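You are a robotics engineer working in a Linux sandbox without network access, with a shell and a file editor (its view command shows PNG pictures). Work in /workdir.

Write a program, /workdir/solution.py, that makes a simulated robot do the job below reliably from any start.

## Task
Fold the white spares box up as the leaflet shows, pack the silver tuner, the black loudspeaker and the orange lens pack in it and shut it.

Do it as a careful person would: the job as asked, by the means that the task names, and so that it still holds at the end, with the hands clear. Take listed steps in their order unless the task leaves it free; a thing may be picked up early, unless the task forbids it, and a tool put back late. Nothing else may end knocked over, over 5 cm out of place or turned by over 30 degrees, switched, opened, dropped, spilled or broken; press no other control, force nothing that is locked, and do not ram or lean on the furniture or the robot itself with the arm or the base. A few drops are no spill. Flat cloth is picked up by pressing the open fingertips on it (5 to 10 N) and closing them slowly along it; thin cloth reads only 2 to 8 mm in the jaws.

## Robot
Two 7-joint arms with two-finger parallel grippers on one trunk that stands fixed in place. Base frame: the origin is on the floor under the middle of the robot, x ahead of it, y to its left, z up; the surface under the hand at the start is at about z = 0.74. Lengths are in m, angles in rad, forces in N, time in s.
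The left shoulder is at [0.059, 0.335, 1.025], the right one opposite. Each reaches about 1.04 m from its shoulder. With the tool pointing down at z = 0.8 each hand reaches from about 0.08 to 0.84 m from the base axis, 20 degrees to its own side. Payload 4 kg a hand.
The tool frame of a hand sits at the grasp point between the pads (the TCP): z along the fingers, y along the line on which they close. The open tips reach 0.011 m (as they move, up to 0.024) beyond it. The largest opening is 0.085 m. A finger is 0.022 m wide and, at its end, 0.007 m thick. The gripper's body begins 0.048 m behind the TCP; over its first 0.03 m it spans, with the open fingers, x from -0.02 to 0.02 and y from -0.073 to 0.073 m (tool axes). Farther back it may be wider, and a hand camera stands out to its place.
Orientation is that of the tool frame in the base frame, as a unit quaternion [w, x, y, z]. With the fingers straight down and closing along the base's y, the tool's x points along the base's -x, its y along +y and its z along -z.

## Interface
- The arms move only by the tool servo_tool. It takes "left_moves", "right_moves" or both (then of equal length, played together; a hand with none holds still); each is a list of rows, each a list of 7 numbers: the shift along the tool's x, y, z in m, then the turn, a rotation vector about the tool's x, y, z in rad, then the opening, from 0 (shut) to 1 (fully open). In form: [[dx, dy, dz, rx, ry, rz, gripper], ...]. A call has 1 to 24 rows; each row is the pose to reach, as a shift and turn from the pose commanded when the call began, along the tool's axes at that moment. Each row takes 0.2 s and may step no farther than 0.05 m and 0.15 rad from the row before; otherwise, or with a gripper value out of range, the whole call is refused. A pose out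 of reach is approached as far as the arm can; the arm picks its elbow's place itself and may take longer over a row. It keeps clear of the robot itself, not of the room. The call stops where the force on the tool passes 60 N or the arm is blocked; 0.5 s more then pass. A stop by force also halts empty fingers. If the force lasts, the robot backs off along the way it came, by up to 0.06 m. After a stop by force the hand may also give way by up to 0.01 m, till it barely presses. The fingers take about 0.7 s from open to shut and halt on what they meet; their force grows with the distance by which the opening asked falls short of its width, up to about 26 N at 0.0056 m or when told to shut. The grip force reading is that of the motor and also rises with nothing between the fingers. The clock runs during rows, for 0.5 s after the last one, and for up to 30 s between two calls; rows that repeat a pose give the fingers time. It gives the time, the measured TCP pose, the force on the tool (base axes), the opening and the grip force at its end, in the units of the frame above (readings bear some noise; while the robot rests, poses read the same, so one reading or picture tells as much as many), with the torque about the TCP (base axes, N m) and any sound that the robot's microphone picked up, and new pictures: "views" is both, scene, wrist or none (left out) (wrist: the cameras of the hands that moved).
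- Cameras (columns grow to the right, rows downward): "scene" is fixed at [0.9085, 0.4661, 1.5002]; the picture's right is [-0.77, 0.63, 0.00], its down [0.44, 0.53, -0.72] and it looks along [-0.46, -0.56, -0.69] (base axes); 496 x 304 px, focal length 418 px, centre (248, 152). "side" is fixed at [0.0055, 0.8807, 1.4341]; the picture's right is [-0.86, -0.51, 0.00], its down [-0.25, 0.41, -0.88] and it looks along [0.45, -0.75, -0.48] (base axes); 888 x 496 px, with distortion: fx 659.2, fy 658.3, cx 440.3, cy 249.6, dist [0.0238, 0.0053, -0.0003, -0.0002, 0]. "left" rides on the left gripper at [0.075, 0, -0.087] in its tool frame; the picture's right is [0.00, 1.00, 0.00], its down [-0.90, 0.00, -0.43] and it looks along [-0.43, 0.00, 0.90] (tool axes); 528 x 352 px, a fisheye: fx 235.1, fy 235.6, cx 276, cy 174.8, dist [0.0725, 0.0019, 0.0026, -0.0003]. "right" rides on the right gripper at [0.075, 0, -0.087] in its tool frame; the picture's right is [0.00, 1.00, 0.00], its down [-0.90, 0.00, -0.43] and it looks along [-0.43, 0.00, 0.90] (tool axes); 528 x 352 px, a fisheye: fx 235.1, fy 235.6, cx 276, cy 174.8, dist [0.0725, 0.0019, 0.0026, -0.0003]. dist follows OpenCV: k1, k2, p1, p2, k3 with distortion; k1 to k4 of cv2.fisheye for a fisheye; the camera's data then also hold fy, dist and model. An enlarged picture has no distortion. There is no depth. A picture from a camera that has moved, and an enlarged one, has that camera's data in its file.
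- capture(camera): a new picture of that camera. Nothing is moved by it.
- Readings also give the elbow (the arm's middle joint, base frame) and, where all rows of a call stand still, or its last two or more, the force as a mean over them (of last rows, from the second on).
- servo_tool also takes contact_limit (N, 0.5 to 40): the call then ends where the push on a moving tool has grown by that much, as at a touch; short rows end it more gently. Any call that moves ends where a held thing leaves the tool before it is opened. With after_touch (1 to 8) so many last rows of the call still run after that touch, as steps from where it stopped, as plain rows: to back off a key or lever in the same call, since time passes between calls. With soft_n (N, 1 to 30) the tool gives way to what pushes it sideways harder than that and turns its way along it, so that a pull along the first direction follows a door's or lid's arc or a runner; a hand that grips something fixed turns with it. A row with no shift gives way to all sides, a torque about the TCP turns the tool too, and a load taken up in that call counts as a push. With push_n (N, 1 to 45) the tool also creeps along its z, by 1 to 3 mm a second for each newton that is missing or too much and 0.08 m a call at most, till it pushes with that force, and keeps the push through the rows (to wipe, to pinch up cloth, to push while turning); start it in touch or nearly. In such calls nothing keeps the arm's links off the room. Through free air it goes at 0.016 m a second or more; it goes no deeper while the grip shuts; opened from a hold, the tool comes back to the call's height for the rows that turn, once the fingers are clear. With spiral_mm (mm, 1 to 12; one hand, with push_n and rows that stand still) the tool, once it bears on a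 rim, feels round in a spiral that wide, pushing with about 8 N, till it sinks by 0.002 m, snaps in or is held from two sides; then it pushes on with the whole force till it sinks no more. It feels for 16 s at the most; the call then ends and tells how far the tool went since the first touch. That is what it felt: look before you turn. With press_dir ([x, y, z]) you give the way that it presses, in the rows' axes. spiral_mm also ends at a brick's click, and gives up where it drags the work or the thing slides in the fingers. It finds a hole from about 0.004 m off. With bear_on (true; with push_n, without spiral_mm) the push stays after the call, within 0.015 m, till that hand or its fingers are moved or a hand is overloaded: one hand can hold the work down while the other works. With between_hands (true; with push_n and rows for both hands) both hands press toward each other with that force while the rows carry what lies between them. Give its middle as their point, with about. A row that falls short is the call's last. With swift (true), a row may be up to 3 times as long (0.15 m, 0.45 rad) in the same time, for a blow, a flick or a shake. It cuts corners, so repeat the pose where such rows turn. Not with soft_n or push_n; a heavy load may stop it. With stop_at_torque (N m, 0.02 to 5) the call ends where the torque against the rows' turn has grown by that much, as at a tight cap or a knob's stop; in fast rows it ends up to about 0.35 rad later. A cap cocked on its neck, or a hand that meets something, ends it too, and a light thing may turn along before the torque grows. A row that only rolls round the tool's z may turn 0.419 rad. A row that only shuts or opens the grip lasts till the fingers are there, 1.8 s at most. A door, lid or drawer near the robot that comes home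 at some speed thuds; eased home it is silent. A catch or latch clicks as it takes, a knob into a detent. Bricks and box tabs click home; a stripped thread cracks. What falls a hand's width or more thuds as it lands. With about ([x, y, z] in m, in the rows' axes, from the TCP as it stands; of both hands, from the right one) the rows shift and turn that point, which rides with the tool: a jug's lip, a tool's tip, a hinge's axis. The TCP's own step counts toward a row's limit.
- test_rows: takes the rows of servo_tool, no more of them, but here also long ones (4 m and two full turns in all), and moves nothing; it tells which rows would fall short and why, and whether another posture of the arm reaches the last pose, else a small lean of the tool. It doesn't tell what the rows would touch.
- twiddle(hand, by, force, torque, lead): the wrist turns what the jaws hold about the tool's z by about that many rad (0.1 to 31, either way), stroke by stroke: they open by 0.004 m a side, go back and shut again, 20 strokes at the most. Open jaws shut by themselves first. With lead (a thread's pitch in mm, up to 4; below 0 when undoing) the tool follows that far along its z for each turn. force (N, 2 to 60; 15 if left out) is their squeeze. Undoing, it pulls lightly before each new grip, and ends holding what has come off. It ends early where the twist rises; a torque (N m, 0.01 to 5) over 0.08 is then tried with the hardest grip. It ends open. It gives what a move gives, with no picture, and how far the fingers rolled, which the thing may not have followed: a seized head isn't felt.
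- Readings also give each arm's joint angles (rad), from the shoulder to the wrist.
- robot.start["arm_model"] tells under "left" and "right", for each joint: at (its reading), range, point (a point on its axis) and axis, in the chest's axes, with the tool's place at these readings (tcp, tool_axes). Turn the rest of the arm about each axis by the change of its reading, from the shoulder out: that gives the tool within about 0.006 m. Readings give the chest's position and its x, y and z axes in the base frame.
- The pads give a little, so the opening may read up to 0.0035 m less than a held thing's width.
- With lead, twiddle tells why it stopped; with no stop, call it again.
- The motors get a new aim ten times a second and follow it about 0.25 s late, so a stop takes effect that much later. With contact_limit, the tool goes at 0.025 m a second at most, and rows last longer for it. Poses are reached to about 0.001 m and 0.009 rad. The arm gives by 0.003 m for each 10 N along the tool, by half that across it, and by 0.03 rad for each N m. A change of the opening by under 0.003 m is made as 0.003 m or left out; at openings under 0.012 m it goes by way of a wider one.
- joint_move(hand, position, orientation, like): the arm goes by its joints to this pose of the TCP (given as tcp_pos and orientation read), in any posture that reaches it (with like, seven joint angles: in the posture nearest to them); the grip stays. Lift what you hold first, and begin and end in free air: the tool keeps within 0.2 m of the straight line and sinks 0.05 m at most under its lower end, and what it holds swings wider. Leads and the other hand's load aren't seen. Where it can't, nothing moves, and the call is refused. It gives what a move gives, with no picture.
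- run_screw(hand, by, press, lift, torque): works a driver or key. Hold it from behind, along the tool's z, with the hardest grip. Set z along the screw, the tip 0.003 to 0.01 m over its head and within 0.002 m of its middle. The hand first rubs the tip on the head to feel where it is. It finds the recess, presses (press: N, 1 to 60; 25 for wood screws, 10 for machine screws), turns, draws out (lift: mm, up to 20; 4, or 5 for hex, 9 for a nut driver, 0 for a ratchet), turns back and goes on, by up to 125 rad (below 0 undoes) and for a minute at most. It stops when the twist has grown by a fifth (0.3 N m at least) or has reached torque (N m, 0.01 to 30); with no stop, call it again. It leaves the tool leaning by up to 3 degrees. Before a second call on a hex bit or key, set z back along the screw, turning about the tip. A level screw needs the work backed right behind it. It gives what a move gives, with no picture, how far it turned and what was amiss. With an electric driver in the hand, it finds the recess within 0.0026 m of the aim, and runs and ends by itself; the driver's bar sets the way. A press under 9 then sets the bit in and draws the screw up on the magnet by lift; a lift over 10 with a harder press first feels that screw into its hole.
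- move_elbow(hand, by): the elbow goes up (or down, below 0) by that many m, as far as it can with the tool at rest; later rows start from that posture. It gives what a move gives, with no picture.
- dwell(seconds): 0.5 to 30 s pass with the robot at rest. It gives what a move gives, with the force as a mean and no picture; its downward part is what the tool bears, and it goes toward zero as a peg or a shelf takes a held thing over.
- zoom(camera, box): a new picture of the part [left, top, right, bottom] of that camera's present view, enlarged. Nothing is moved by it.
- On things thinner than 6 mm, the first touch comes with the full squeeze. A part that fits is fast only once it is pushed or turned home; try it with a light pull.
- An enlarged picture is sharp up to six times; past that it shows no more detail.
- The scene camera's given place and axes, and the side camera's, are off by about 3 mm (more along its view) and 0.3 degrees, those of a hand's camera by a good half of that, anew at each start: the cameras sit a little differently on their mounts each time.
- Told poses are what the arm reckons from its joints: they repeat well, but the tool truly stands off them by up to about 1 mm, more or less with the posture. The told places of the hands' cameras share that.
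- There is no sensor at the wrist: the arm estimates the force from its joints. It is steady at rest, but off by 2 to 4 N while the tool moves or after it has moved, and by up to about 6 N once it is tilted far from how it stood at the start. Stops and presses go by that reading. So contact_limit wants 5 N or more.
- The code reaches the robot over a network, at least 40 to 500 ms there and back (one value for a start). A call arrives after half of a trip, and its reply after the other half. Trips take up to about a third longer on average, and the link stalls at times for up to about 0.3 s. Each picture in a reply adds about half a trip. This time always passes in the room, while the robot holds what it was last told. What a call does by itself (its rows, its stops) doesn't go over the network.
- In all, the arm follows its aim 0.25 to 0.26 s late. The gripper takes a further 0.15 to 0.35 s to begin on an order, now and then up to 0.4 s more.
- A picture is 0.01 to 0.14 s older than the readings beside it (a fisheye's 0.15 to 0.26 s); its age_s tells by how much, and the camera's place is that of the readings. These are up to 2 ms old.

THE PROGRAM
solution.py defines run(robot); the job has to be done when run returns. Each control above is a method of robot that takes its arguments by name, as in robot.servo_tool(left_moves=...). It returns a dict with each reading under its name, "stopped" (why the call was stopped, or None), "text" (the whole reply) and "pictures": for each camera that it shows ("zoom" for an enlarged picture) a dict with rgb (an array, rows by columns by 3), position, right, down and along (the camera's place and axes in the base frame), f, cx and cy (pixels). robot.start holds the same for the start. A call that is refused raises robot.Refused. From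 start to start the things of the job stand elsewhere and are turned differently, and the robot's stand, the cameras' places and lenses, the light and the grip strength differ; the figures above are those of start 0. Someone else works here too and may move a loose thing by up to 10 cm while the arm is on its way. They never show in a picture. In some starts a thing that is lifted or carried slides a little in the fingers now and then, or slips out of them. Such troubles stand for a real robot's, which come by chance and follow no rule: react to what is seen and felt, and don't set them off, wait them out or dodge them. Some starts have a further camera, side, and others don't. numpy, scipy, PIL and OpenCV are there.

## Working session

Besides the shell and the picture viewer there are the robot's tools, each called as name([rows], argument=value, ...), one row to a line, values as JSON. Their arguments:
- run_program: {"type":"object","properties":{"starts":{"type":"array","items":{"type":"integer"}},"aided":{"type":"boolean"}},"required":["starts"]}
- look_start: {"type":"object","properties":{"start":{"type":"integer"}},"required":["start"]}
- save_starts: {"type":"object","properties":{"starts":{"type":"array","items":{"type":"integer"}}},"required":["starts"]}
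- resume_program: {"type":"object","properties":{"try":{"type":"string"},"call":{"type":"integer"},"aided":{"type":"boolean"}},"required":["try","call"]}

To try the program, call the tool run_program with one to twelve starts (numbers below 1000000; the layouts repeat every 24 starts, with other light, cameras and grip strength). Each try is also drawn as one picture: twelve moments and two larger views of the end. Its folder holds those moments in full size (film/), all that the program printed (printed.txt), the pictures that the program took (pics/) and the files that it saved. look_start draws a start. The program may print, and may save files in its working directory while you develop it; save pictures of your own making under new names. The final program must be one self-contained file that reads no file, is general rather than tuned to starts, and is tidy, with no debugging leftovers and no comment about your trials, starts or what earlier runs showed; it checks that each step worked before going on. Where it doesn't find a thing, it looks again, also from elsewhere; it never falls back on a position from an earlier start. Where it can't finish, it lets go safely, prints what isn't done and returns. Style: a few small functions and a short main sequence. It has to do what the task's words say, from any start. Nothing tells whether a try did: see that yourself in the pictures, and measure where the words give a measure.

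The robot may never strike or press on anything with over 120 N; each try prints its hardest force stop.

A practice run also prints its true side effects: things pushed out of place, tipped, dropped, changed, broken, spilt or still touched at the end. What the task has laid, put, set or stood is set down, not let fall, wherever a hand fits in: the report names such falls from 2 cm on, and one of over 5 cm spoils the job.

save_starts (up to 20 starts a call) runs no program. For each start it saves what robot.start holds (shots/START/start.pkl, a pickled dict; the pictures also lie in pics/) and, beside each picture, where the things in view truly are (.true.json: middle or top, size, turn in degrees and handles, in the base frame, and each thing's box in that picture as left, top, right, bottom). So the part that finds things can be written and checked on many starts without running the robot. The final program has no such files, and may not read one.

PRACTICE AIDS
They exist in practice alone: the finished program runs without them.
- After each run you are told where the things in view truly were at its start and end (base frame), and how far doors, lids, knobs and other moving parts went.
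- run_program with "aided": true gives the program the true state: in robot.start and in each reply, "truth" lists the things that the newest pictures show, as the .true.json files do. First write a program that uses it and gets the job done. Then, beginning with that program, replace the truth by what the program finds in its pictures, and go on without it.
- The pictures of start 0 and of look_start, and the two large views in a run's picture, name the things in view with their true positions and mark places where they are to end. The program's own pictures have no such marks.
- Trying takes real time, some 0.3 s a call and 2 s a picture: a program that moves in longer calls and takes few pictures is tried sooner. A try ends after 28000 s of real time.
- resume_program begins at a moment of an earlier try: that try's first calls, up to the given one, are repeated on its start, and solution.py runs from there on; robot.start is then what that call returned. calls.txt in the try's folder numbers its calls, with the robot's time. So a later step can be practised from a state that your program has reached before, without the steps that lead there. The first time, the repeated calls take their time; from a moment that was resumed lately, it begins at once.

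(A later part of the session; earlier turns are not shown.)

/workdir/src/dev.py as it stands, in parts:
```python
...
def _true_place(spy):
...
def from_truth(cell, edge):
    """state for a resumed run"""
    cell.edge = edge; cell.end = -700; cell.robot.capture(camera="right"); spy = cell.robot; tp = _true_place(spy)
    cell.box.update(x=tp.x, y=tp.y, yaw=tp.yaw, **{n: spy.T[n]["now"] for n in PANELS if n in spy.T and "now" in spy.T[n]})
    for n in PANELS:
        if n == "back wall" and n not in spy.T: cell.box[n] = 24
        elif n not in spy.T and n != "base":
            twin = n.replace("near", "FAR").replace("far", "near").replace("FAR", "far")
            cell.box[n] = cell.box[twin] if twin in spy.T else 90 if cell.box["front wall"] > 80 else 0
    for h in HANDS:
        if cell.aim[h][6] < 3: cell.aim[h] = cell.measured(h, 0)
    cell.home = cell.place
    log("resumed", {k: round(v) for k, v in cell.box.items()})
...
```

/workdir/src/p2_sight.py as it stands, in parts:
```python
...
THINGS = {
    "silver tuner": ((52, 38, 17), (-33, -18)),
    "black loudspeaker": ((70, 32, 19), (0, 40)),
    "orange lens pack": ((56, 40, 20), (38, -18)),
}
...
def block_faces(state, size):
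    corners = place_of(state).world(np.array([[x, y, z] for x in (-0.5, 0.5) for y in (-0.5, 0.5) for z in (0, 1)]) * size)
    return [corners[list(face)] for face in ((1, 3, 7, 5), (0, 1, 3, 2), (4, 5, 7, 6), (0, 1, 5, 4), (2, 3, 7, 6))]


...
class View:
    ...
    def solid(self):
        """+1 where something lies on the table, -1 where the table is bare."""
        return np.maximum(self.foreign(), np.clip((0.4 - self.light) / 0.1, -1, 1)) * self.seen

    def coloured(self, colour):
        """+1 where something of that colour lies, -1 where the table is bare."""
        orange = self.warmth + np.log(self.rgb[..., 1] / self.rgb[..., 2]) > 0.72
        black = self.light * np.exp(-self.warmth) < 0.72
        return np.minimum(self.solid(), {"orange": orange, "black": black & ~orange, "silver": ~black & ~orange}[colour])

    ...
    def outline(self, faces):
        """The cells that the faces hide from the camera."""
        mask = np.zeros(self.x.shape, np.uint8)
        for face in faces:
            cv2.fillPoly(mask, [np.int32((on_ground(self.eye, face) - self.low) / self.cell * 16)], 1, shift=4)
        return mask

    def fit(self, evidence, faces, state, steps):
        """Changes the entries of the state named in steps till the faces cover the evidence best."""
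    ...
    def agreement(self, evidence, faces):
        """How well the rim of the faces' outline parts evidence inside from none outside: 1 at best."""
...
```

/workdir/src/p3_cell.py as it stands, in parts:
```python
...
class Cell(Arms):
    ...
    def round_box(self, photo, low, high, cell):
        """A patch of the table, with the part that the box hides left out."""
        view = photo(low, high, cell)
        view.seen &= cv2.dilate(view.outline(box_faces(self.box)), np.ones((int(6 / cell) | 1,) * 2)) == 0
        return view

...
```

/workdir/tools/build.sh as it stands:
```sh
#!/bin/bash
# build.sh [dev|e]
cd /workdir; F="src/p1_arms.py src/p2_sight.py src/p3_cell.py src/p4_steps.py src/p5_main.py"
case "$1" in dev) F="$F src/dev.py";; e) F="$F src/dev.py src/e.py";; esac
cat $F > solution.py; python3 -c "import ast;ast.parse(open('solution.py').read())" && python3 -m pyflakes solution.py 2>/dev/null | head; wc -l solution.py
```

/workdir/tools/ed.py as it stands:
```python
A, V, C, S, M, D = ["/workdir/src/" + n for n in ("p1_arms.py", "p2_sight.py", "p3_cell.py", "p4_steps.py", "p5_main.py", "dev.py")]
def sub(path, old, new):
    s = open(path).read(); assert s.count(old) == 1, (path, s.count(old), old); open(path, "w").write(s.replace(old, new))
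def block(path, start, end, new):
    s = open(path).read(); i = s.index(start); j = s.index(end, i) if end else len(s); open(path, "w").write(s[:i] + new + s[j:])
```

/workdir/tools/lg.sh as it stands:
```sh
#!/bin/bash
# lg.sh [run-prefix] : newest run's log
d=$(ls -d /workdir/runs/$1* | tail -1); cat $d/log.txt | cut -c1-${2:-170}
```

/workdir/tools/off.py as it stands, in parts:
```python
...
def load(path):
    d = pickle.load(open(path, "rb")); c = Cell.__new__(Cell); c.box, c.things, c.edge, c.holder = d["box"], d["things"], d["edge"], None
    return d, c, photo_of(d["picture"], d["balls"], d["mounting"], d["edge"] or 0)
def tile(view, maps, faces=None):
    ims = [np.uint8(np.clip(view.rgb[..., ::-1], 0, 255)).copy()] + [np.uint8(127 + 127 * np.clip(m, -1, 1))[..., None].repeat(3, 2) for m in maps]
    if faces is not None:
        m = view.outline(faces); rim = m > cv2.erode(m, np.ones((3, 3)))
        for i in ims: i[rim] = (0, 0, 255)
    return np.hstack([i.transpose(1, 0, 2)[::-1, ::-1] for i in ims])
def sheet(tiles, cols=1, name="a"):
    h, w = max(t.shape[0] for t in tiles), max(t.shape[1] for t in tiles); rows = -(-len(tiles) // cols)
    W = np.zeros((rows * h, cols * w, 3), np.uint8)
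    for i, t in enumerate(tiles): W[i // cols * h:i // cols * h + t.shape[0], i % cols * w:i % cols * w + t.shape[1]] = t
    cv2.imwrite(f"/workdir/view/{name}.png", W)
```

resume_program(try="100_start28", call=180, aided=true)

```text
start 28: the program crashed; ended at 408 s after 1 calls; force stops 0; side effects: none; picture: runs/102_start28/film.png
truly, at the start (base frame, m): white spares box middle [0.526, -0.114, 0.741], turned 152.0 degrees; silver tuner middle [0.684, 0.224, 0.748], turned -95.0 degrees; white spares box inside top [0.525, -0.116, 0.743], turned 152.0 degrees; black loudspeaker middle [0.485, 0.15, 0.749], turned -88.0 degrees; orange lens pack middle [0.567, 0.155, 0.75], turned -45.0 degrees; white spares box back wall middle [0.475, -0.208, 0.741], turned to -0.0 degrees (shut 90.0, open 0.0); white spares box left side middle [0.624, -0.167, 0.741], turned to 0.0 degrees (shut 90.0, open 0.0); white spares box left back ear middle [0.573, -0.26, 0.741], turned to 0.0 degrees (shut 90.0, open 0.0); white spares box right side middle [0.428, -0.062, 0.741], turned to 0.0 degrees (shut 90.0, open 0.0); white spares box front wall middle [0.576, -0.021, 0.741], turned to -0.0 degrees (shut 90.0, open 0.0); white spares box right back ear middle [0.378, -0.155, 0.741], turned to 0.0 degrees (shut 90.0, open 0.0); white spares box wall top middle [0.59, 0.004, 0.741], turned to -0.0 degrees (shut 90.0, open 0.0); white spares box left front ear middle [0.675, -0.072, 0.741], turned to -0.0 degrees (shut 90.0, open 0.0); black panel frame middle [0.466, 0.415, 0.744], turned -90.0 degrees; white spares box lid middle [0.428, -0.297, 0.741], turned to 0.0 degrees (shut 90.0, open 0.0); white spares box right front ear middle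 [0.479, 0.033, 0.741], turned to -0.0 degrees (shut 90.0, open 0.0)
truly, at the end (base frame, m): white spares box middle [0.503, -0.017, 0.741], turned 180.0 degrees; silver tuner middle [0.684, 0.224, 0.748], turned -95.0 degrees; white spares box inside top [0.503, -0.019, 0.743], turned 180.0 degrees; black loudspeaker middle [0.485, 0.15, 0.749], turned -88.0 degrees; orange lens pack middle [0.567, 0.155, 0.75], turned -45.0 degrees; white spares box lid flap middle [0.503, -0.289, 0.842], turned to 51.8 degrees (shut 90.0, open 0.0); white spares box lid middle [0.503, -0.214, 0.792], turned to -0.7 degrees (shut 90.0, open 0.0); white spares box left lid wing middle [0.581, -0.209, 0.811], turned to 100.9 degrees (shut 90.0, open 0.0); white spares box right lid wing middle [0.424, -0.209, 0.811], turned to 100.2 degrees (shut 90.0, open 0.0); white spares box wall top middle [0.503, 0.061, 0.791], turned to 90.4 degrees (shut 90.0, open 0.0); black panel frame middle [0.466, 0.415, 0.744], turned -90.0 degrees; white spares box front wall middle [0.503, 0.064, 0.766], turned to 89.4 degrees (shut 90.0, open 0.0); white spares box inner wall middle [0.503, 0.057, 0.766], turned to 88.8 degrees (shut 90.0, open 0.0); white spares box right front ear middle [0.446, 0.061, 0.766], turned to 89.6 degrees (shut 90.0, open 0.0); white spares box left front ear middle [0.561, 0.061, 0.766], turned to 89.6 degrees (shut 90.0, open 0.0); small diffuser middle [0.646, 0.405, 0.761], turned -90.0 degrees
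truly, parts that move: white spares box back wall turns from 90 (shut) to 0 (open) degrees: -0 at the start, -2.2 to 78.3 on the way, 24.4 at the end; white spares box left side turns from 90 (shut) to 0 (open) degrees: 0 at the start, 0 to 161.4 on the way, 89.9 at the end; white spares box left back ear turns from 90 (shut) to 0 (open) degrees: 0 at the start, -78.9 to 170.5 on the way, 89 at the end; white spares box right side turns from 90 (shut) to 0 (open) degrees: 0 at the start, 0 to 161 on the way, 89.9 at the end; white spares box front wall turns from 90 (shut) to 0 (open) degrees: -0 at the start, -0 to 91 on the way, 89.4 at the end; white spares box right back ear turns from 90 (shut) to 0 (open) degrees: 0 at the start, -78.4 to 166.3 on the way, 86.6 at the end; white spares box wall top turns from 90 (shut) to 0 (open) degrees: -0 at the start, -0 to 96.4 on the way, 90.4 at the end; white spares box left front ear turns from 90 (shut) to 0 (open) degrees: -0 at the start, -78.8 to 172 on the way, 89.6 at the end
Traceback (most recent call last):
  File "solution.py", line 1289, in run
    cell = Cell(robot); from_truth(cell, 350); cell.box.update({"front wall": 90, "wall top": 88, "inner wall": 90, **both("side", 89), **both("front ear", 90)})
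                        ~~~~~~~~~~^^^^^^^^^^^
  File "solution.py", line 1257, in from_truth
    cell.box.update(x=tp.x, y=tp.y, yaw=tp.yaw, **{n: spy.T[n]["now"] for n in PANELS if n in spy.T and "now" in spy.T[n]})
                      ^^^^
AttributeError: 'NoneType' object has no attribute 'x'
```

```bash
cd /workdir; sh tools/lg.sh 102 200 | sed -E 's/ R\[[^ ]* w?/ /; s/R\[[^ ]*//' | grep -vE "inspect:|confirm|search:|pack:|let_go" | cut -c1-130
```

```text
(no output)
```

```bash
cd /workdir; python3 - <<'E'
import sys; sys.path.insert(0,'tools')
from ed import *
sub(D,'''cell.robot.capture(camera="right"); spy = cell.robot; tp = _true_place(spy)
''','''spy = cell.robot; seen = set()
    for cam in ("scene", "left", "right"): spy.capture(camera=cam); seen |= spy.fresh
    spy.fresh = seen; tp = _true_place(spy)
''')
E
sh tools/build.sh e
```

```text
1292 solution.py
```

resume_program(try="100_start28", call=180, aided=true)

```text
start 28: the program crashed; ended at 1089 s after 282 calls; force stops 0; side effects: silver tuner was let fall 4 cm into its place; picture: runs/103_start28/film.png
truly, at the start (base frame, m): white spares box middle [0.526, -0.114, 0.741], turned 152.0 degrees; silver tuner middle [0.684, 0.224, 0.748], turned -95.0 degrees; white spares box inside top [0.525, -0.116, 0.743], turned 152.0 degrees; black loudspeaker middle [0.485, 0.15, 0.749], turned -88.0 degrees; orange lens pack middle [0.567, 0.155, 0.75], turned -45.0 degrees; white spares box back wall middle [0.475, -0.208, 0.741], turned to -0.0 degrees (shut 90.0, open 0.0); white spares box left side middle [0.624, -0.167, 0.741], turned to 0.0 degrees (shut 90.0, open 0.0); white spares box left back ear middle [0.573, -0.26, 0.741], turned to 0.0 degrees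 (shut 90.0, open 0.0); white spares box right side middle [0.428, -0.062, 0.741], turned to 0.0 degrees (shut 90.0, open 0.0); white spares box front wall middle [0.576, -0.021, 0.741], turned to -0.0 degrees (shut 90.0, open 0.0); white spares box right back ear middle [0.378, -0.155, 0.741], turned to 0.0 degrees (shut 90.0, open 0.0); white spares box wall top middle [0.59, 0.004, 0.741], turned to -0.0 degrees (shut 90.0, open 0.0); white spares box left front ear middle [0.675, -0.072, 0.741], turned to -0.0 degrees (shut 90.0, open 0.0); black panel frame middle [0.466, 0.415, 0.744], turned -90.0 degrees; white spares box lid middle [0.428, -0.297, 0.741], turned to 0.0 degrees (shut 90.0, open 0.0); white spares box right front ear middle [0.479, 0.033, 0.741], turned to -0.0 degrees (shut 90.0, open 0.0)
truly, at the end (base frame, m): white spares box middle [0.503, -0.017, 0.741], turned 180.0 degrees; silver tuner middle [0.451, 0.099, 0.759], turned -175.0 degrees; white spares box inside top [0.503, -0.019, 0.743], turned 180.0 degrees; black loudspeaker middle [0.454, 0.148, 0.749], turned -1.0 degrees; orange lens pack middle [0.466, 0.002, 0.753], turned 0.0 degrees; white spares box right lid wing middle [0.424, -0.209, 0.811], turned to 100.2 degrees (shut 90.0, open 0.0); white spares box right back ear middle [0.444, -0.097, 0.766], turned to 86.6 degrees (shut 90.0, open 0.0); white spares box lid middle [0.503, -0.214, 0.792], turned to -0.9 degrees (shut 90.0, open 0.0); white spares box back wall middle [0.503, -0.121, 0.752], turned to 24.4 degrees (shut 90.0, open 0.0); white spares box right side middle [0.417, -0.017, 0.766], turned to 89.9 degrees (shut 90.0, open 0.0); white spares box left lid wing middle [0.581, -0.209, 0.811], turned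 to 100.9 degrees (shut 90.0, open 0.0); white spares box left back ear middle [0.562, -0.096, 0.766], turned to 89.0 degrees (shut 90.0, open 0.0); white spares box lid flap middle [0.503, -0.289, 0.842], turned to 51.8 degrees (shut 90.0, open 0.0); black panel frame middle [0.466, 0.415, 0.744], turned -90.0 degrees; white spares box wall top middle [0.503, 0.061, 0.791], turned to 90.4 degrees (shut 90.0, open 0.0); white spares box front wall middle [0.503, 0.064, 0.766], turned to 89.4 degrees (shut 90.0, open 0.0)
truly, parts that move: white spares box back wall turns from 90 (shut) to 0 (open) degrees: -0 at the start, -0 to 24.4 on the way, 24.4 at the end; white spares box left side turns from 90 (shut) to 0 (open) degrees: 0 at the start, 0 to 89.9 on the way, 89.9 at the end; white spares box left back ear turns from 90 (shut) to 0 (open) degrees: 0 at the start, 0 to 89 on the way, 89 at the end; white spares box right side turns from 90 (shut) to 0 (open) degrees: 0 at the start, 0 to 89.9 on the way, 89.9 at the end; white spares box front wall turns from 90 (shut) to 0 (open) degrees: -0 at the start, -0 to 89.4 on the way, 89.4 at the end; white spares box right back ear turns from 90 (shut) to 0 (open) degrees: 0 at the start, 0 to 86.6 on the way, 86.6 at the end; white spares box wall top turns from 90 (shut) to 0 (open) degrees: -0 at the start, -0 to 90.4 on the way, 90.4 at the end; white spares box left front ear turns from 90 (shut) to 0 (open) degrees: -0 at the start, -0 to 89.6 on the way, 89.6 at the end
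carry: test drop
carry: test drop
carry: a finger came down on something
carry: a finger came down on something
carry: a finger came down on something
carry: a finger came down on something
carry: a finger came down on something
carry: a finger came down on something
carry: a finger came down on something
carry: a finger came down on something
carry: a finger came down on something
carry: a finger came down on something
carry: a finger came down on something
Traceback (most recent call last):
  File "solution.py", line 1292, in run
    cell.inspect(); pack(cell)
                    ~~~~^^^^^^
  File "solution.py", line 1143, in pack
    raise Unfinished("not packed: " + ", ".join(loose))
<run_path>.Unfinished: not packed: silver tuner, black loudspeaker
```

```bash
cd /workdir; sh tools/lg.sh 103 200 | sed -E 's/ R\[[^ ]* w?/ /; s/R\[[^ ]*//' | grep -vE "inspect:|confirm|search:|pack:|let_go" | cut -c1-130
```

```text
resumed {'base': 0, 'front wall': 89, 'wall top': 90, 'inner wall': 89, 'back wall': 24, 'lid': -1, 'flap': 52, 'near side': 90, '
[9] THING silver tuner guess 694,240 at 690,232,87 err 5.9,8.5,2
[9] THING black loudspeaker guess 482,164 at 485,153,92 err 0.4,2.8,-0
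[9] THING orange lens pack guess 566,172 at 568,157,141 err 0.5,2.0,6
[11] 432s carry:987: L[20,-167,75]F[1,-1,0]w85 box[1,2,1]y0t0 
[12] THING black loudspeaker guess 485,153 at 486,151,92 err 1.1,1.2,-0
[13] 434s grasp:943: L[19,-166,60]F[-1,0,0]w60 box[1,2,1]y0t0 
[14] 437s grasp:944: L[19,-166,4]F[2,-1,0]w60 box[1,2,1]y0t0 
[15] 439s grasp:947: L[19,-166,4]F[2,0,-2]w32g26 box[1,2,1]y0t0 
[16] 443s take_to:1285: L[0,-45,70]F[1,-1,0]w32g26 box[1,2,1]y0t0 
[17] 445s take_to:1285: L[1,-45,70]F[1,0,0]w60 box[1,2,1]y0t0 
[18] 447s take_to:1285: L[0,-45,70]F[0,-1,0]w6 box[1,2,1]y0t0 
NEWCOMER black loudspeaker [ -1. -47.   0.] 0 true [ -1. -45.  12.] -2.0 0
[22] 457s grasp:943: L[-1,-47,60]F[0,0,0]w85 box[0,2,1]y0t0 
[23] 460s grasp:944: L[-1,-47,7]F[0,0,1]w85 box[0,2,1]y0t0 
[24] 462s grasp:947: L[0,-47,8]F[0,-2,-3]w71g26 box[0,2,1]y0t0 
[25] 465s take_to:955: L[50,-165,70]F[0,-1,-2]w71g26 box[0,2,1]y0t0 
[27] 470s take_to:957: L[50,-165,4]F[-2,-1,0]w71g26 box[0,2,1]y0t0 
[35] THING silver tuner guess 694,240 at 690,232,87 err 6.2,8.5,2
[35] THING black loudspeaker guess 450,160 at 454,150,-2 err 0.1,1.9,-0
[35] THING orange lens pack guess 566,172 at 568,157,129 err 0.5,2.0,-6
[36] 494s carry:987: L[-64,-171,75]F[-1,0,0]w85 box[1,2,1]y0t0 
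[37] THING orange lens pack guess 568,157 at 566,157,135 err -1.0,2.0,0
[38] 496s grasp:943: L[-62,-171,60]F[0,0,0]w68 box[1,2,1]y0t0 FFE=90 
[39] 499s grasp:944: L[-62,-171,4]F[-1,0,0]w68 box[1,2,1]y0t0 
[40] 502s grasp:947: L[-62,-172,4]F[0,0,0]w40g25 box[1,2,1]y0t0 
[41] 506s take_to:955: L[39,-18,70]F[0,-2,0]w39g25 box[1,2,1]y0t0 
[43] 510s take_to:957: L[39,-18,7]F[1,-1,4]w40g26 box[1,2,1]y0t0 
[51] THING silver tuner guess 694,240 at 691,233,84 err 6.6,8.9,-1
[51] THING black loudspeaker guess 450,160 at 454,150,-3 err 0.5,2.2,-2
[52] 535s carry:987: L[-188,-248,74]F[0,-1,-1]w85 box[0,2,1]y0t0 
[53] THING silver tuner guess 691,233 at 685,227,84 err 0.6,2.9,-1
[54] 537s grasp:943: L[-182,-241,60]F[0,0,0]w66 box[0,2,1]y0t0 
[55] 540s grasp:944: L[-181,-241,4]F[0,0,0]w66 box[0,2,1]y0t0 
[56] 542s grasp:947: L[-182,-241,4]F[2,1,-2]w38g26 box[0,2,1]y0t0 
[57] 546s take_to:1285: L[0,-80,70]F[0,-2,-2]w38g26 box[0,2,1]y0t0 
[58] 548s take_to:1285: L[0,-80,70]F[1,0,0]w60 box[0,2,1]y0t0 
[59] 549s take_to:1285: L[0,-80,70]F[0,0,-1]w7 box[0,2,1]y0t0 
NEWCOMER silver tuner None None true [  54. -127.   19.] -174.0 90
[66] THING silver tuner guess 442,136 true [0.45, 0.113, 0.759]
[66] THING silver tuner guess 474,148 true [0.45, 0.113, 0.759]
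[66] THING black loudspeaker guess 450,156 at 454,150,177 err 0.5,1.6,-2
[68] THING silver tuner guess 686,-56 true [0.45, 0.113, 0.759]
[68] THING silver tuner guess 686,-56 true [0.45, 0.113, 0.759]
[70] THING silver tuner guess 406,344 true [0.45, 0.113, 0.759]
[70] THING silver tuner guess 518,336 true [0.45, 0.113, 0.759]
[73] THING silver tuner guess 454,140 true [0.45, 0.113, 0.759]
[73] THING silver tuner guess 410,332 true [0.45, 0.113, 0.759]
[75] THING silver tuner guess 442,140 true [0.45, 0.113, 0.759]
[75] THING silver tuner guess 474,156 true [0.45, 0.113, 0.759]
[76] 594s carry:987: L[49,-163,74]F[-1,-1,0]w85 box[1,3,1]y0t0 
[77] THING black loudspeaker guess 454,150 at 454,149,178 err 0.5,0.9,-0
[78] 596s grasp:943: L[49,-163,60]F[0,0,-2]w60 box[1,3,1]y0t0 
   > stopped in row 5 (left hand): the force on the tool changed by as much as was asked; the commanded pose now lies on the row's
[79] 598s grasp:944: L[49,-163,38]F[2,-1,1]w60 box[1,3,1]y0t0 
NEWCOMER black loudspeaker None None true [  50. -163.    9.] -1.0 0
[86] THING silver tuner guess 442,136 true [0.45, 0.113, 0.759]
[86] THING silver tuner guess 474,148 true [0.45, 0.113, 0.759]
[86] THING black loudspeaker guess 450,156 true [0.454, 0.148, 0.749]
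[86] THING black loudspeaker guess 458,140 true [0.454, 0.148, 0.749]
[88] THING silver tuner guess 682,-52 true [0.45, 0.113, 0.759]
[88] THING silver tuner guess 682,-52 true [0.45, 0.113, 0.759]
[88] THING black loudspeaker guess 682,-52 true [0.454, 0.148, 0.749]
[88] THING black loudspeaker guess 682,-52 true [0.454, 0.148, 0.749]
[90] THING silver tuner guess 406,344 true [0.45, 0.113, 0.759]
[90] THING silver tuner guess 518,336 true [0.45, 0.113, 0.759]
[90] THING black loudspeaker guess 450,156 at 454,147,-3 err -0.2,-0.6,-2
[93] THING silver tuner guess 454,140 true [0.45, 0.113, 0.759]
[93] THING silver tuner guess 406,340 true [0.45, 0.113, 0.759]
[95] THING silver tuner guess 442,140 true [0.45, 0.113, 0.759]
[95] THING silver tuner guess 410,332 true [0.45, 0.113, 0.759]
[96] 643s carry:987: L[51,-163,74]F[0,0,0]w85 box[1,2,1]y0t0 
[97] THING black loudspeaker guess 454,147 at 454,149,-2 err 0.5,0.9,-0
[98] 646s grasp:943: L[50,-163,59]F[2,0,0]w60 box[1,2,1]y0t0 
   > stopped in row 5 (left hand): the force on the tool changed by as much as was asked; the commanded pose now lies on the row's
[99] 648s grasp:944: L[50,-164,38]F[1,-1,2]w60 box[1,2,1]y0t0 
NEWCOMER black loudspeaker None None true [  50. -163.    9.] -1.0 0
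[106] THING silver tuner guess 442,136 true [0.45, 0.113, 0.759]
[106] THING silver tuner guess 474,148 true [0.45, 0.113, 0.759]
[106] THING black loudspeaker guess 450,152 at 454,150,-3 err -0.2,1.8,-2
[108] THING silver tuner guess 682,-48 true [0.45, 0.113, 0.759]
[108] THING silver tuner guess 682,-48 true [0.45, 0.113, 0.759]
[110] THING silver tuner guess 406,344 true [0.45, 0.113, 0.759]
[110] THING silver tuner guess 518,336 true [0.45, 0.113, 0.759]
[113] THING silver tuner guess 454,140 true [0.45, 0.113, 0.759]
[113] THING silver tuner guess 410,332 true [0.45, 0.113, 0.759]
[115] THING silver tuner guess 442,140 true [0.45, 0.113, 0.759]
[115] THING silver tuner guess 410,332 true [0.45, 0.113, 0.759]
[116] 691s carry:987: L[50,-165,74]F[1,1,-1]w85 box[0,2,1]y0t0 
[117] THING black loudspeaker guess 454,150 at 454,149,-2 err -0.2,1.0,-0
[118] 694s grasp:943: L[50,-164,59]F[1,0,0]w60 box[0,2,1]y0t0 
   > stopped in row 5 (left hand): the force on the tool changed by as much as was asked; the commanded pose now lies on the row's
[119] 696s grasp:944: L[50,-164,38]F[0,-1,3]w60 box[0,2,1]y0t0 
NEWCOMER black loudspeaker None None true [  49. -162.    9.] -1.0 0
[126] THING silver tuner guess 442,136 true [0.45, 0.112, 0.759]
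[126] THING silver tuner guess 474,148 true [0.45, 0.112, 0.759]
[126] THING black loudspeaker guess 450,152 at 454,150,-3 err -0.2,1.8,-2
[128] THING silver tuner guess 686,-52 true [0.45, 0.112, 0.759]
[128] THING silver tuner guess 686,-52 true [0.45, 0.112, 0.759]
[130] THING silver tuner guess 406,344 true [0.45, 0.112, 0.759]
[130] THING silver tuner guess 518,336 true [0.45, 0.112, 0.759]
[133] THING silver tuner guess 454,140 true [0.45, 0.112, 0.759]
[133] THING silver tuner guess 410,332 true [0.45, 0.112, 0.759]
[135] THING silver tuner guess 442,140 true [0.45, 0.112, 0.759]
[135] THING silver tuner guess 410,332 true [0.45, 0.112, 0.759]
[136] 740s carry:987: L[50,-164,74]F[0,-1,-1]w85 box[0,2,1]y0t0 
[137] THING black loudspeaker guess 454,150 at 454,149,-2 err 0.5,1.0,-0
[138] 742s grasp:943: L[49,-164,59]F[0,-1,-2]w60 box[0,2,1]y0t0 
   > stopped in row 5 (left hand): the force on the tool changed by as much as was asked; the commanded pose now lies on the row's
[139] 744s grasp:944: L[49,-164,38]F[0,-1,2]w60 box[0,2,1]y0t0 
NEWCOMER black loudspeaker None None true [  50. -162.    9.] -1.0 0
[146] THING silver tuner guess 438,132 true [0.449, 0.11, 0.759]
[146] THING silver tuner guess 474,148 true [0.449, 0.11, 0.759]
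[146] THING black loudspeaker guess 450,156 at 454,150,180 err -0.2,1.6,1
[148] THING silver tuner guess 686,-56 true [0.449, 0.11, 0.759]
[148] THING silver tuner guess 686,-56 true [0.449, 0.11, 0.759]
[150] THING silver tuner guess 406,344 true [0.449, 0.11, 0.759]
[150] THING silver tuner guess 518,336 true [0.449, 0.11, 0.759]
[153] THING silver tuner guess 454,140 true [0.449, 0.11, 0.759]
[153] THING silver tuner guess 410,332 true [0.449, 0.11, 0.759]
[155] THING silver tuner guess 442,140 true [0.449, 0.11, 0.759]
[155] THING silver tuner guess 410,332 true [0.449, 0.11, 0.759]
[156] 787s carry:987: L[51,-164,74]F[0,0,-1]w85 box[0,3,1]y0t0 
[157] THING black loudspeaker guess 454,150 at 454,149,179 err 0.5,0.9,0
[158] 789s grasp:943: L[49,-163,60]F[1,1,-1]w60 box[0,3,1]y0t0 
   > stopped in row 5 (left hand): the force on the tool changed by as much as was asked; the commanded pose now lies on the row's
[159] 791s grasp:944: L[50,-163,38]F[1,0,2]w60 box[0,3,1]y0t0 
NEWCOMER black loudspeaker None None true [  50. -162.    9.] -1.0 0
[166] THING silver tuner guess 438,132 true [0.45, 0.109, 0.759]
[166] THING silver tuner guess 474,148 true [0.45, 0.109, 0.759]
[166] THING black loudspeaker guess 450,156 at 454,150,180 err -0.2,1.6,1
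[168] THING silver tuner guess 686,-56 true [0.45, 0.109, 0.759]
[168] THING silver tuner guess 686,-56 true [0.45, 0.109, 0.759]
[170] THING silver tuner guess 406,344 true [0.45, 0.109, 0.759]
[170] THING silver tuner guess 518,336 true [0.45, 0.109, 0.759]
[173] THING silver tuner guess 454,140 true [0.45, 0.109, 0.759]
[173] THING silver tuner guess 410,332 true [0.45, 0.109, 0.759]
[175] THING silver tuner guess 442,136 true [0.45, 0.109, 0.759]
[175] THING silver tuner guess 410,332 true [0.45, 0.109, 0.759]
[176] 835s carry:987: L[50,-164,74]F[1,-2,0]w85 box[0,3,1]y0t0 
[177] THING black loudspeaker guess 454,150 at 454,149,178 err 0.5,1.2,-0
[178] 838s grasp:943: L[49,-164,59]F[-1,0,0]w60 box[0,3,1]y0t0 
   > stopped in row 5 (left hand): the force on the tool changed by as much as was asked; the commanded pose now lies on the row's
[179] 840s grasp:944: L[48,-163,38]F[2,-1,2]w60 box[0,3,1]y0t0 
NEWCOMER black loudspeaker None None true [  50. -162.    9.] -1.0 0
[186] THING silver tuner guess 442,132 true [0.45, 0.106, 0.759]
[186] THING silver tuner guess 478,184 true [0.45, 0.106, 0.759]
[186] THING black loudspeaker guess 450,156 at 455,150,178 err 0.9,2.0,-0
[188] THING silver tuner guess 674,-48 true [0.45, 0.106, 0.759]
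[188] THING silver tuner guess 674,-48 true [0.45, 0.106, 0.759]
[190] THING silver tuner guess 406,344 true [0.45, 0.106, 0.759]
[190] THING silver tuner guess 518,340 true [0.45, 0.106, 0.759]
[193] THING silver tuner guess 410,332 true [0.45, 0.106, 0.759]
[193] THING silver tuner guess 466,320 true [0.45, 0.106, 0.759]
[195] THING silver tuner guess 410,332 true [0.45, 0.106, 0.759]
[195] THING silver tuner guess 466,320 true [0.45, 0.106, 0.759]
[196] 884s carry:987: L[50,-165,73]F[0,-1,-1]w85 box[1,3,1]y0t0 
[197] THING black loudspeaker guess 455,150 at 454,149,178 err 0.1,1.2,-0
[198] 886s grasp:943: L[51,-164,59]F[1,-1,-1]w60 box[1,3,1]y0t0 
   > stopped in row 5 (left hand): the force on the tool changed by as much as was asked; the commanded pose now lies on the row's
[199] 888s grasp:944: L[50,-164,38]F[0,-1,1]w60 box[1,3,1]y0t0 
NEWCOMER black loudspeaker None None true [  51. -163.    9.] -1.0 0
[206] THING silver tuner guess 438,128 true [0.45, 0.105, 0.759]
[206] THING silver tuner guess 470,180 true [0.45, 0.105, 0.759]
[206] THING black loudspeaker guess 450,156 at 454,150,180 err -0.2,1.6,1
[208] THING silver tuner guess 686,-56 true [0.45, 0.105, 0.759]
[208] THING silver tuner guess 686,-56 true [0.45, 0.105, 0.759]
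[210] THING silver tuner guess 406,344 true [0.45, 0.105, 0.759]
[210] THING silver tuner guess 518,336 true [0.45, 0.105, 0.759]
[213] THING silver tuner guess 410,332 true [0.45, 0.105, 0.759]
[213] THING silver tuner guess 466,320 true [0.45, 0.105, 0.759]
[215] THING silver tuner guess 410,336 true [0.45, 0.105, 0.759]
[215] THING silver tuner guess 466,320 true [0.45, 0.105, 0.759]
[216] 931s carry:987: L[52,-165,74]F[-1,0,0]w85 box[1,2,1]y0t0 
[217] THING black loudspeaker guess 454,150 at 454,149,178 err 0.5,1.2,-0
[218] 934s grasp:943: L[51,-165,59]F[1,0,0]w60 box[1,2,1]y0t0 
   > stopped in row 5 (left hand): the force on the tool changed by as much as was asked; the commanded pose now lies on the row's
[219] 936s grasp:944: L[51,-164,38]F[2,-2,1]w60 box[1,2,1]y0t0 
NEWCOMER black loudspeaker None None true [  50. -162.    9.] -1.0 0
[226] THING silver tuner guess 442,128 true [0.45, 0.104, 0.759]
[226] THING silver tuner guess 474,180 true [0.45, 0.104, 0.759]
[226] THING black loudspeaker guess 450,156 at 454,151,180 err -0.2,2.8,1
[228] THING silver tuner guess 686,-48 true [0.45, 0.104, 0.759]
[228] THING silver tuner guess 686,-48 true [0.45, 0.104, 0.759]
[230] THING silver tuner guess 406,344 true [0.45, 0.104, 0.759]
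[230] THING silver tuner guess 518,336 true [0.45, 0.104, 0.759]
[233] THING silver tuner guess 410,332 true [0.45, 0.104, 0.759]
[233] THING silver tuner guess 466,320 true [0.45, 0.104, 0.759]
[235] THING silver tuner guess 410,336 true [0.45, 0.104, 0.759]
[235] THING silver tuner guess 466,320 true [0.45, 0.104, 0.759]
[236] 979s carry:987: L[50,-166,74]F[1,1,-1]w85 box[0,3,1]y0t0 
[237] THING black loudspeaker guess 454,151 at 454,149,178 err -0.2,0.9,-0
[238] 982s grasp:943: L[50,-164,59]F[1,0,-1]w60 box[0,3,1]y0t0 
   > stopped in row 5 (left hand): the force on the tool changed by as much as was asked; the commanded pose now lies on the row's
[239] 984s grasp:944: L[50,-164,38]F[0,-1,2]w60 box[0,3,1]y0t0 
NEWCOMER black loudspeaker None None true [  50. -163.    9.] -1.0 0
[246] THING silver tuner guess 450,172 true [0.45, 0.103, 0.759]
[246] THING silver tuner guess 438,124 true [0.45, 0.103, 0.759]
[246] THING black loudspeaker guess 446,168 at 454,150,179 err -0.5,2.0,0
[248] THING silver tuner guess 686,-52 true [0.45, 0.103, 0.759]
[248] THING silver tuner guess 686,-52 true [0.45, 0.103, 0.759]
[250] THING silver tuner guess 406,344 true [0.45, 0.103, 0.759]
[250] THING silver tuner guess 518,336 true [0.45, 0.103, 0.759]
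[253] THING silver tuner guess 410,332 true [0.45, 0.103, 0.759]
[253] THING silver tuner guess 466,320 true [0.45, 0.103, 0.759]
[255] THING silver tuner guess 410,336 true [0.45, 0.103, 0.759]
[255] THING silver tuner guess 466,320 true [0.45, 0.103, 0.759]
[256] 1028s carry:987: L[52,-164,75]F[0,-1,-2]w85 box[1,2,1]y0t0 
[257] THING black loudspeaker guess 454,150 at 454,149,179 err 0.2,1.2,0
[258] 1029s grasp:943: L[50,-164,60]F[0,2,-1]w60 box[1,2,1]y0t0 
   > stopped in row 5 (left hand): the force on the tool changed by as much as was asked; the commanded pose now lies on the row's
[259] 1032s grasp:944: L[50,-164,38]F[0,0,-1]w60 box[1,2,1]y0t0 
NEWCOMER black loudspeaker None None true [  50. -162.    9.] -1.0 0
[266] THING silver tuner guess 450,172 true [0.451, 0.102, 0.759]
[266] THING silver tuner guess 438,124 true [0.451, 0.102, 0.759]
[266] THING black loudspeaker guess 450,168 at 454,151,180 err -0.2,2.8,1
[268] THING silver tuner guess 686,-52 true [0.451, 0.102, 0.759]
[268] THING silver tuner guess 686,-52 true [0.451, 0.102, 0.759]
[270] THING silver tuner guess 406,344 true [0.451, 0.102, 0.759]
[270] THING silver tuner guess 518,336 true [0.451, 0.102, 0.759]
[273] THING silver tuner guess 410,332 true [0.451, 0.102, 0.759]
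[273] THING silver tuner guess 470,320 true [0.451, 0.102, 0.759]
[275] THING silver tuner guess 410,332 true [0.451, 0.102, 0.759]
[275] THING silver tuner guess 466,320 true [0.451, 0.102, 0.759]
[276] 1076s carry:987: L[51,-165,74]F[0,0,0]w85 box[1,3,1]y0t0 
[277] THING black loudspeaker guess 454,151 at 454,149,179 err 0.1,1.2,0
[278] 1078s grasp:943: L[51,-163,60]F[1,-2,0]w60 box[1,3,1]y0t0 
   > stopped in row 6 (left hand): the force on the tool changed by as much as was asked; the commanded pose now lies on the row's
[279] 1080s grasp:944: L[50,-164,32]F[1,0,2]w60 box[1,3,1]y0t0 
NEWCOMER black loudspeaker None None true [  51. -162.    9.] -1.0 0
```

```bash
cd /workdir; cat > tools/t10.py <<'E'
import sys; sys.path.insert(0, "/workdir/tools")
from off import *
T=[]
for p,name in [a.split(":") for a in sys.argv[1:]]:
    name=[n for n in THINGS if name in n][0]
    d,c,ph = load(f"/workdir/runs/{p}.pkl"); t=d["truth"][name]; g=dict(x=t["centre"][0]*1000,y=t["centre"][1]*1000,yaw=t["yaw"])
    v = c.round_box(ph,(g["x"]-100,g["y"]-100),(g["x"]+100,g["y"]+100),0.8); size=THINGS[name][0]
    if t.get("tilt",0)>45: size=(size[0],size[2],size[1])
    faces=lambda s: block_faces(s,size)
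    so=v.solid(); s,_=v.fit(so,faces,g,{"x":6,"y":6,"yaw":12}); body=v.outline(faces(s))>0
    print(p, round(v.agreement(so,faces(s)),2), [round(float((v.coloured(n.split()[0])[body&v.seen]>0).mean()),2) for n in THINGS], round(v.seen[body].mean(),2), round(s["x"]-g["x"]),round(s["y"]-g["y"]),round(s["yaw"]-g["yaw"]))
    T.append(tile(v,[v.coloured(name.split()[0])],faces(s)))
sheet(T,2)
E
python3 tools/t10.py 103_start28/photo{066,068,070,073,075,077}:tuner
```

```text
103_start28/photo066 0.67 [0.83, 0.12, 0.0] 1.0 2 1 0
103_start28/photo068 0.42 [0.6, 0.32, 0.0] 0.96 6 13 18
103_start28/photo070 0.38 [0.5, 0.46, 0.0] 0.95 4 2 9
103_start28/photo073 0.44 [0.86, 0.14, 0.0] 1.0 3 4 6
103_start28/photo075 0.46 [0.74, 0.21, 0.0] 1.0 3 6 12
103_start28/photo077 0.64 [0.79, 0.1, 0.0] 0.98 -2 0 0
```

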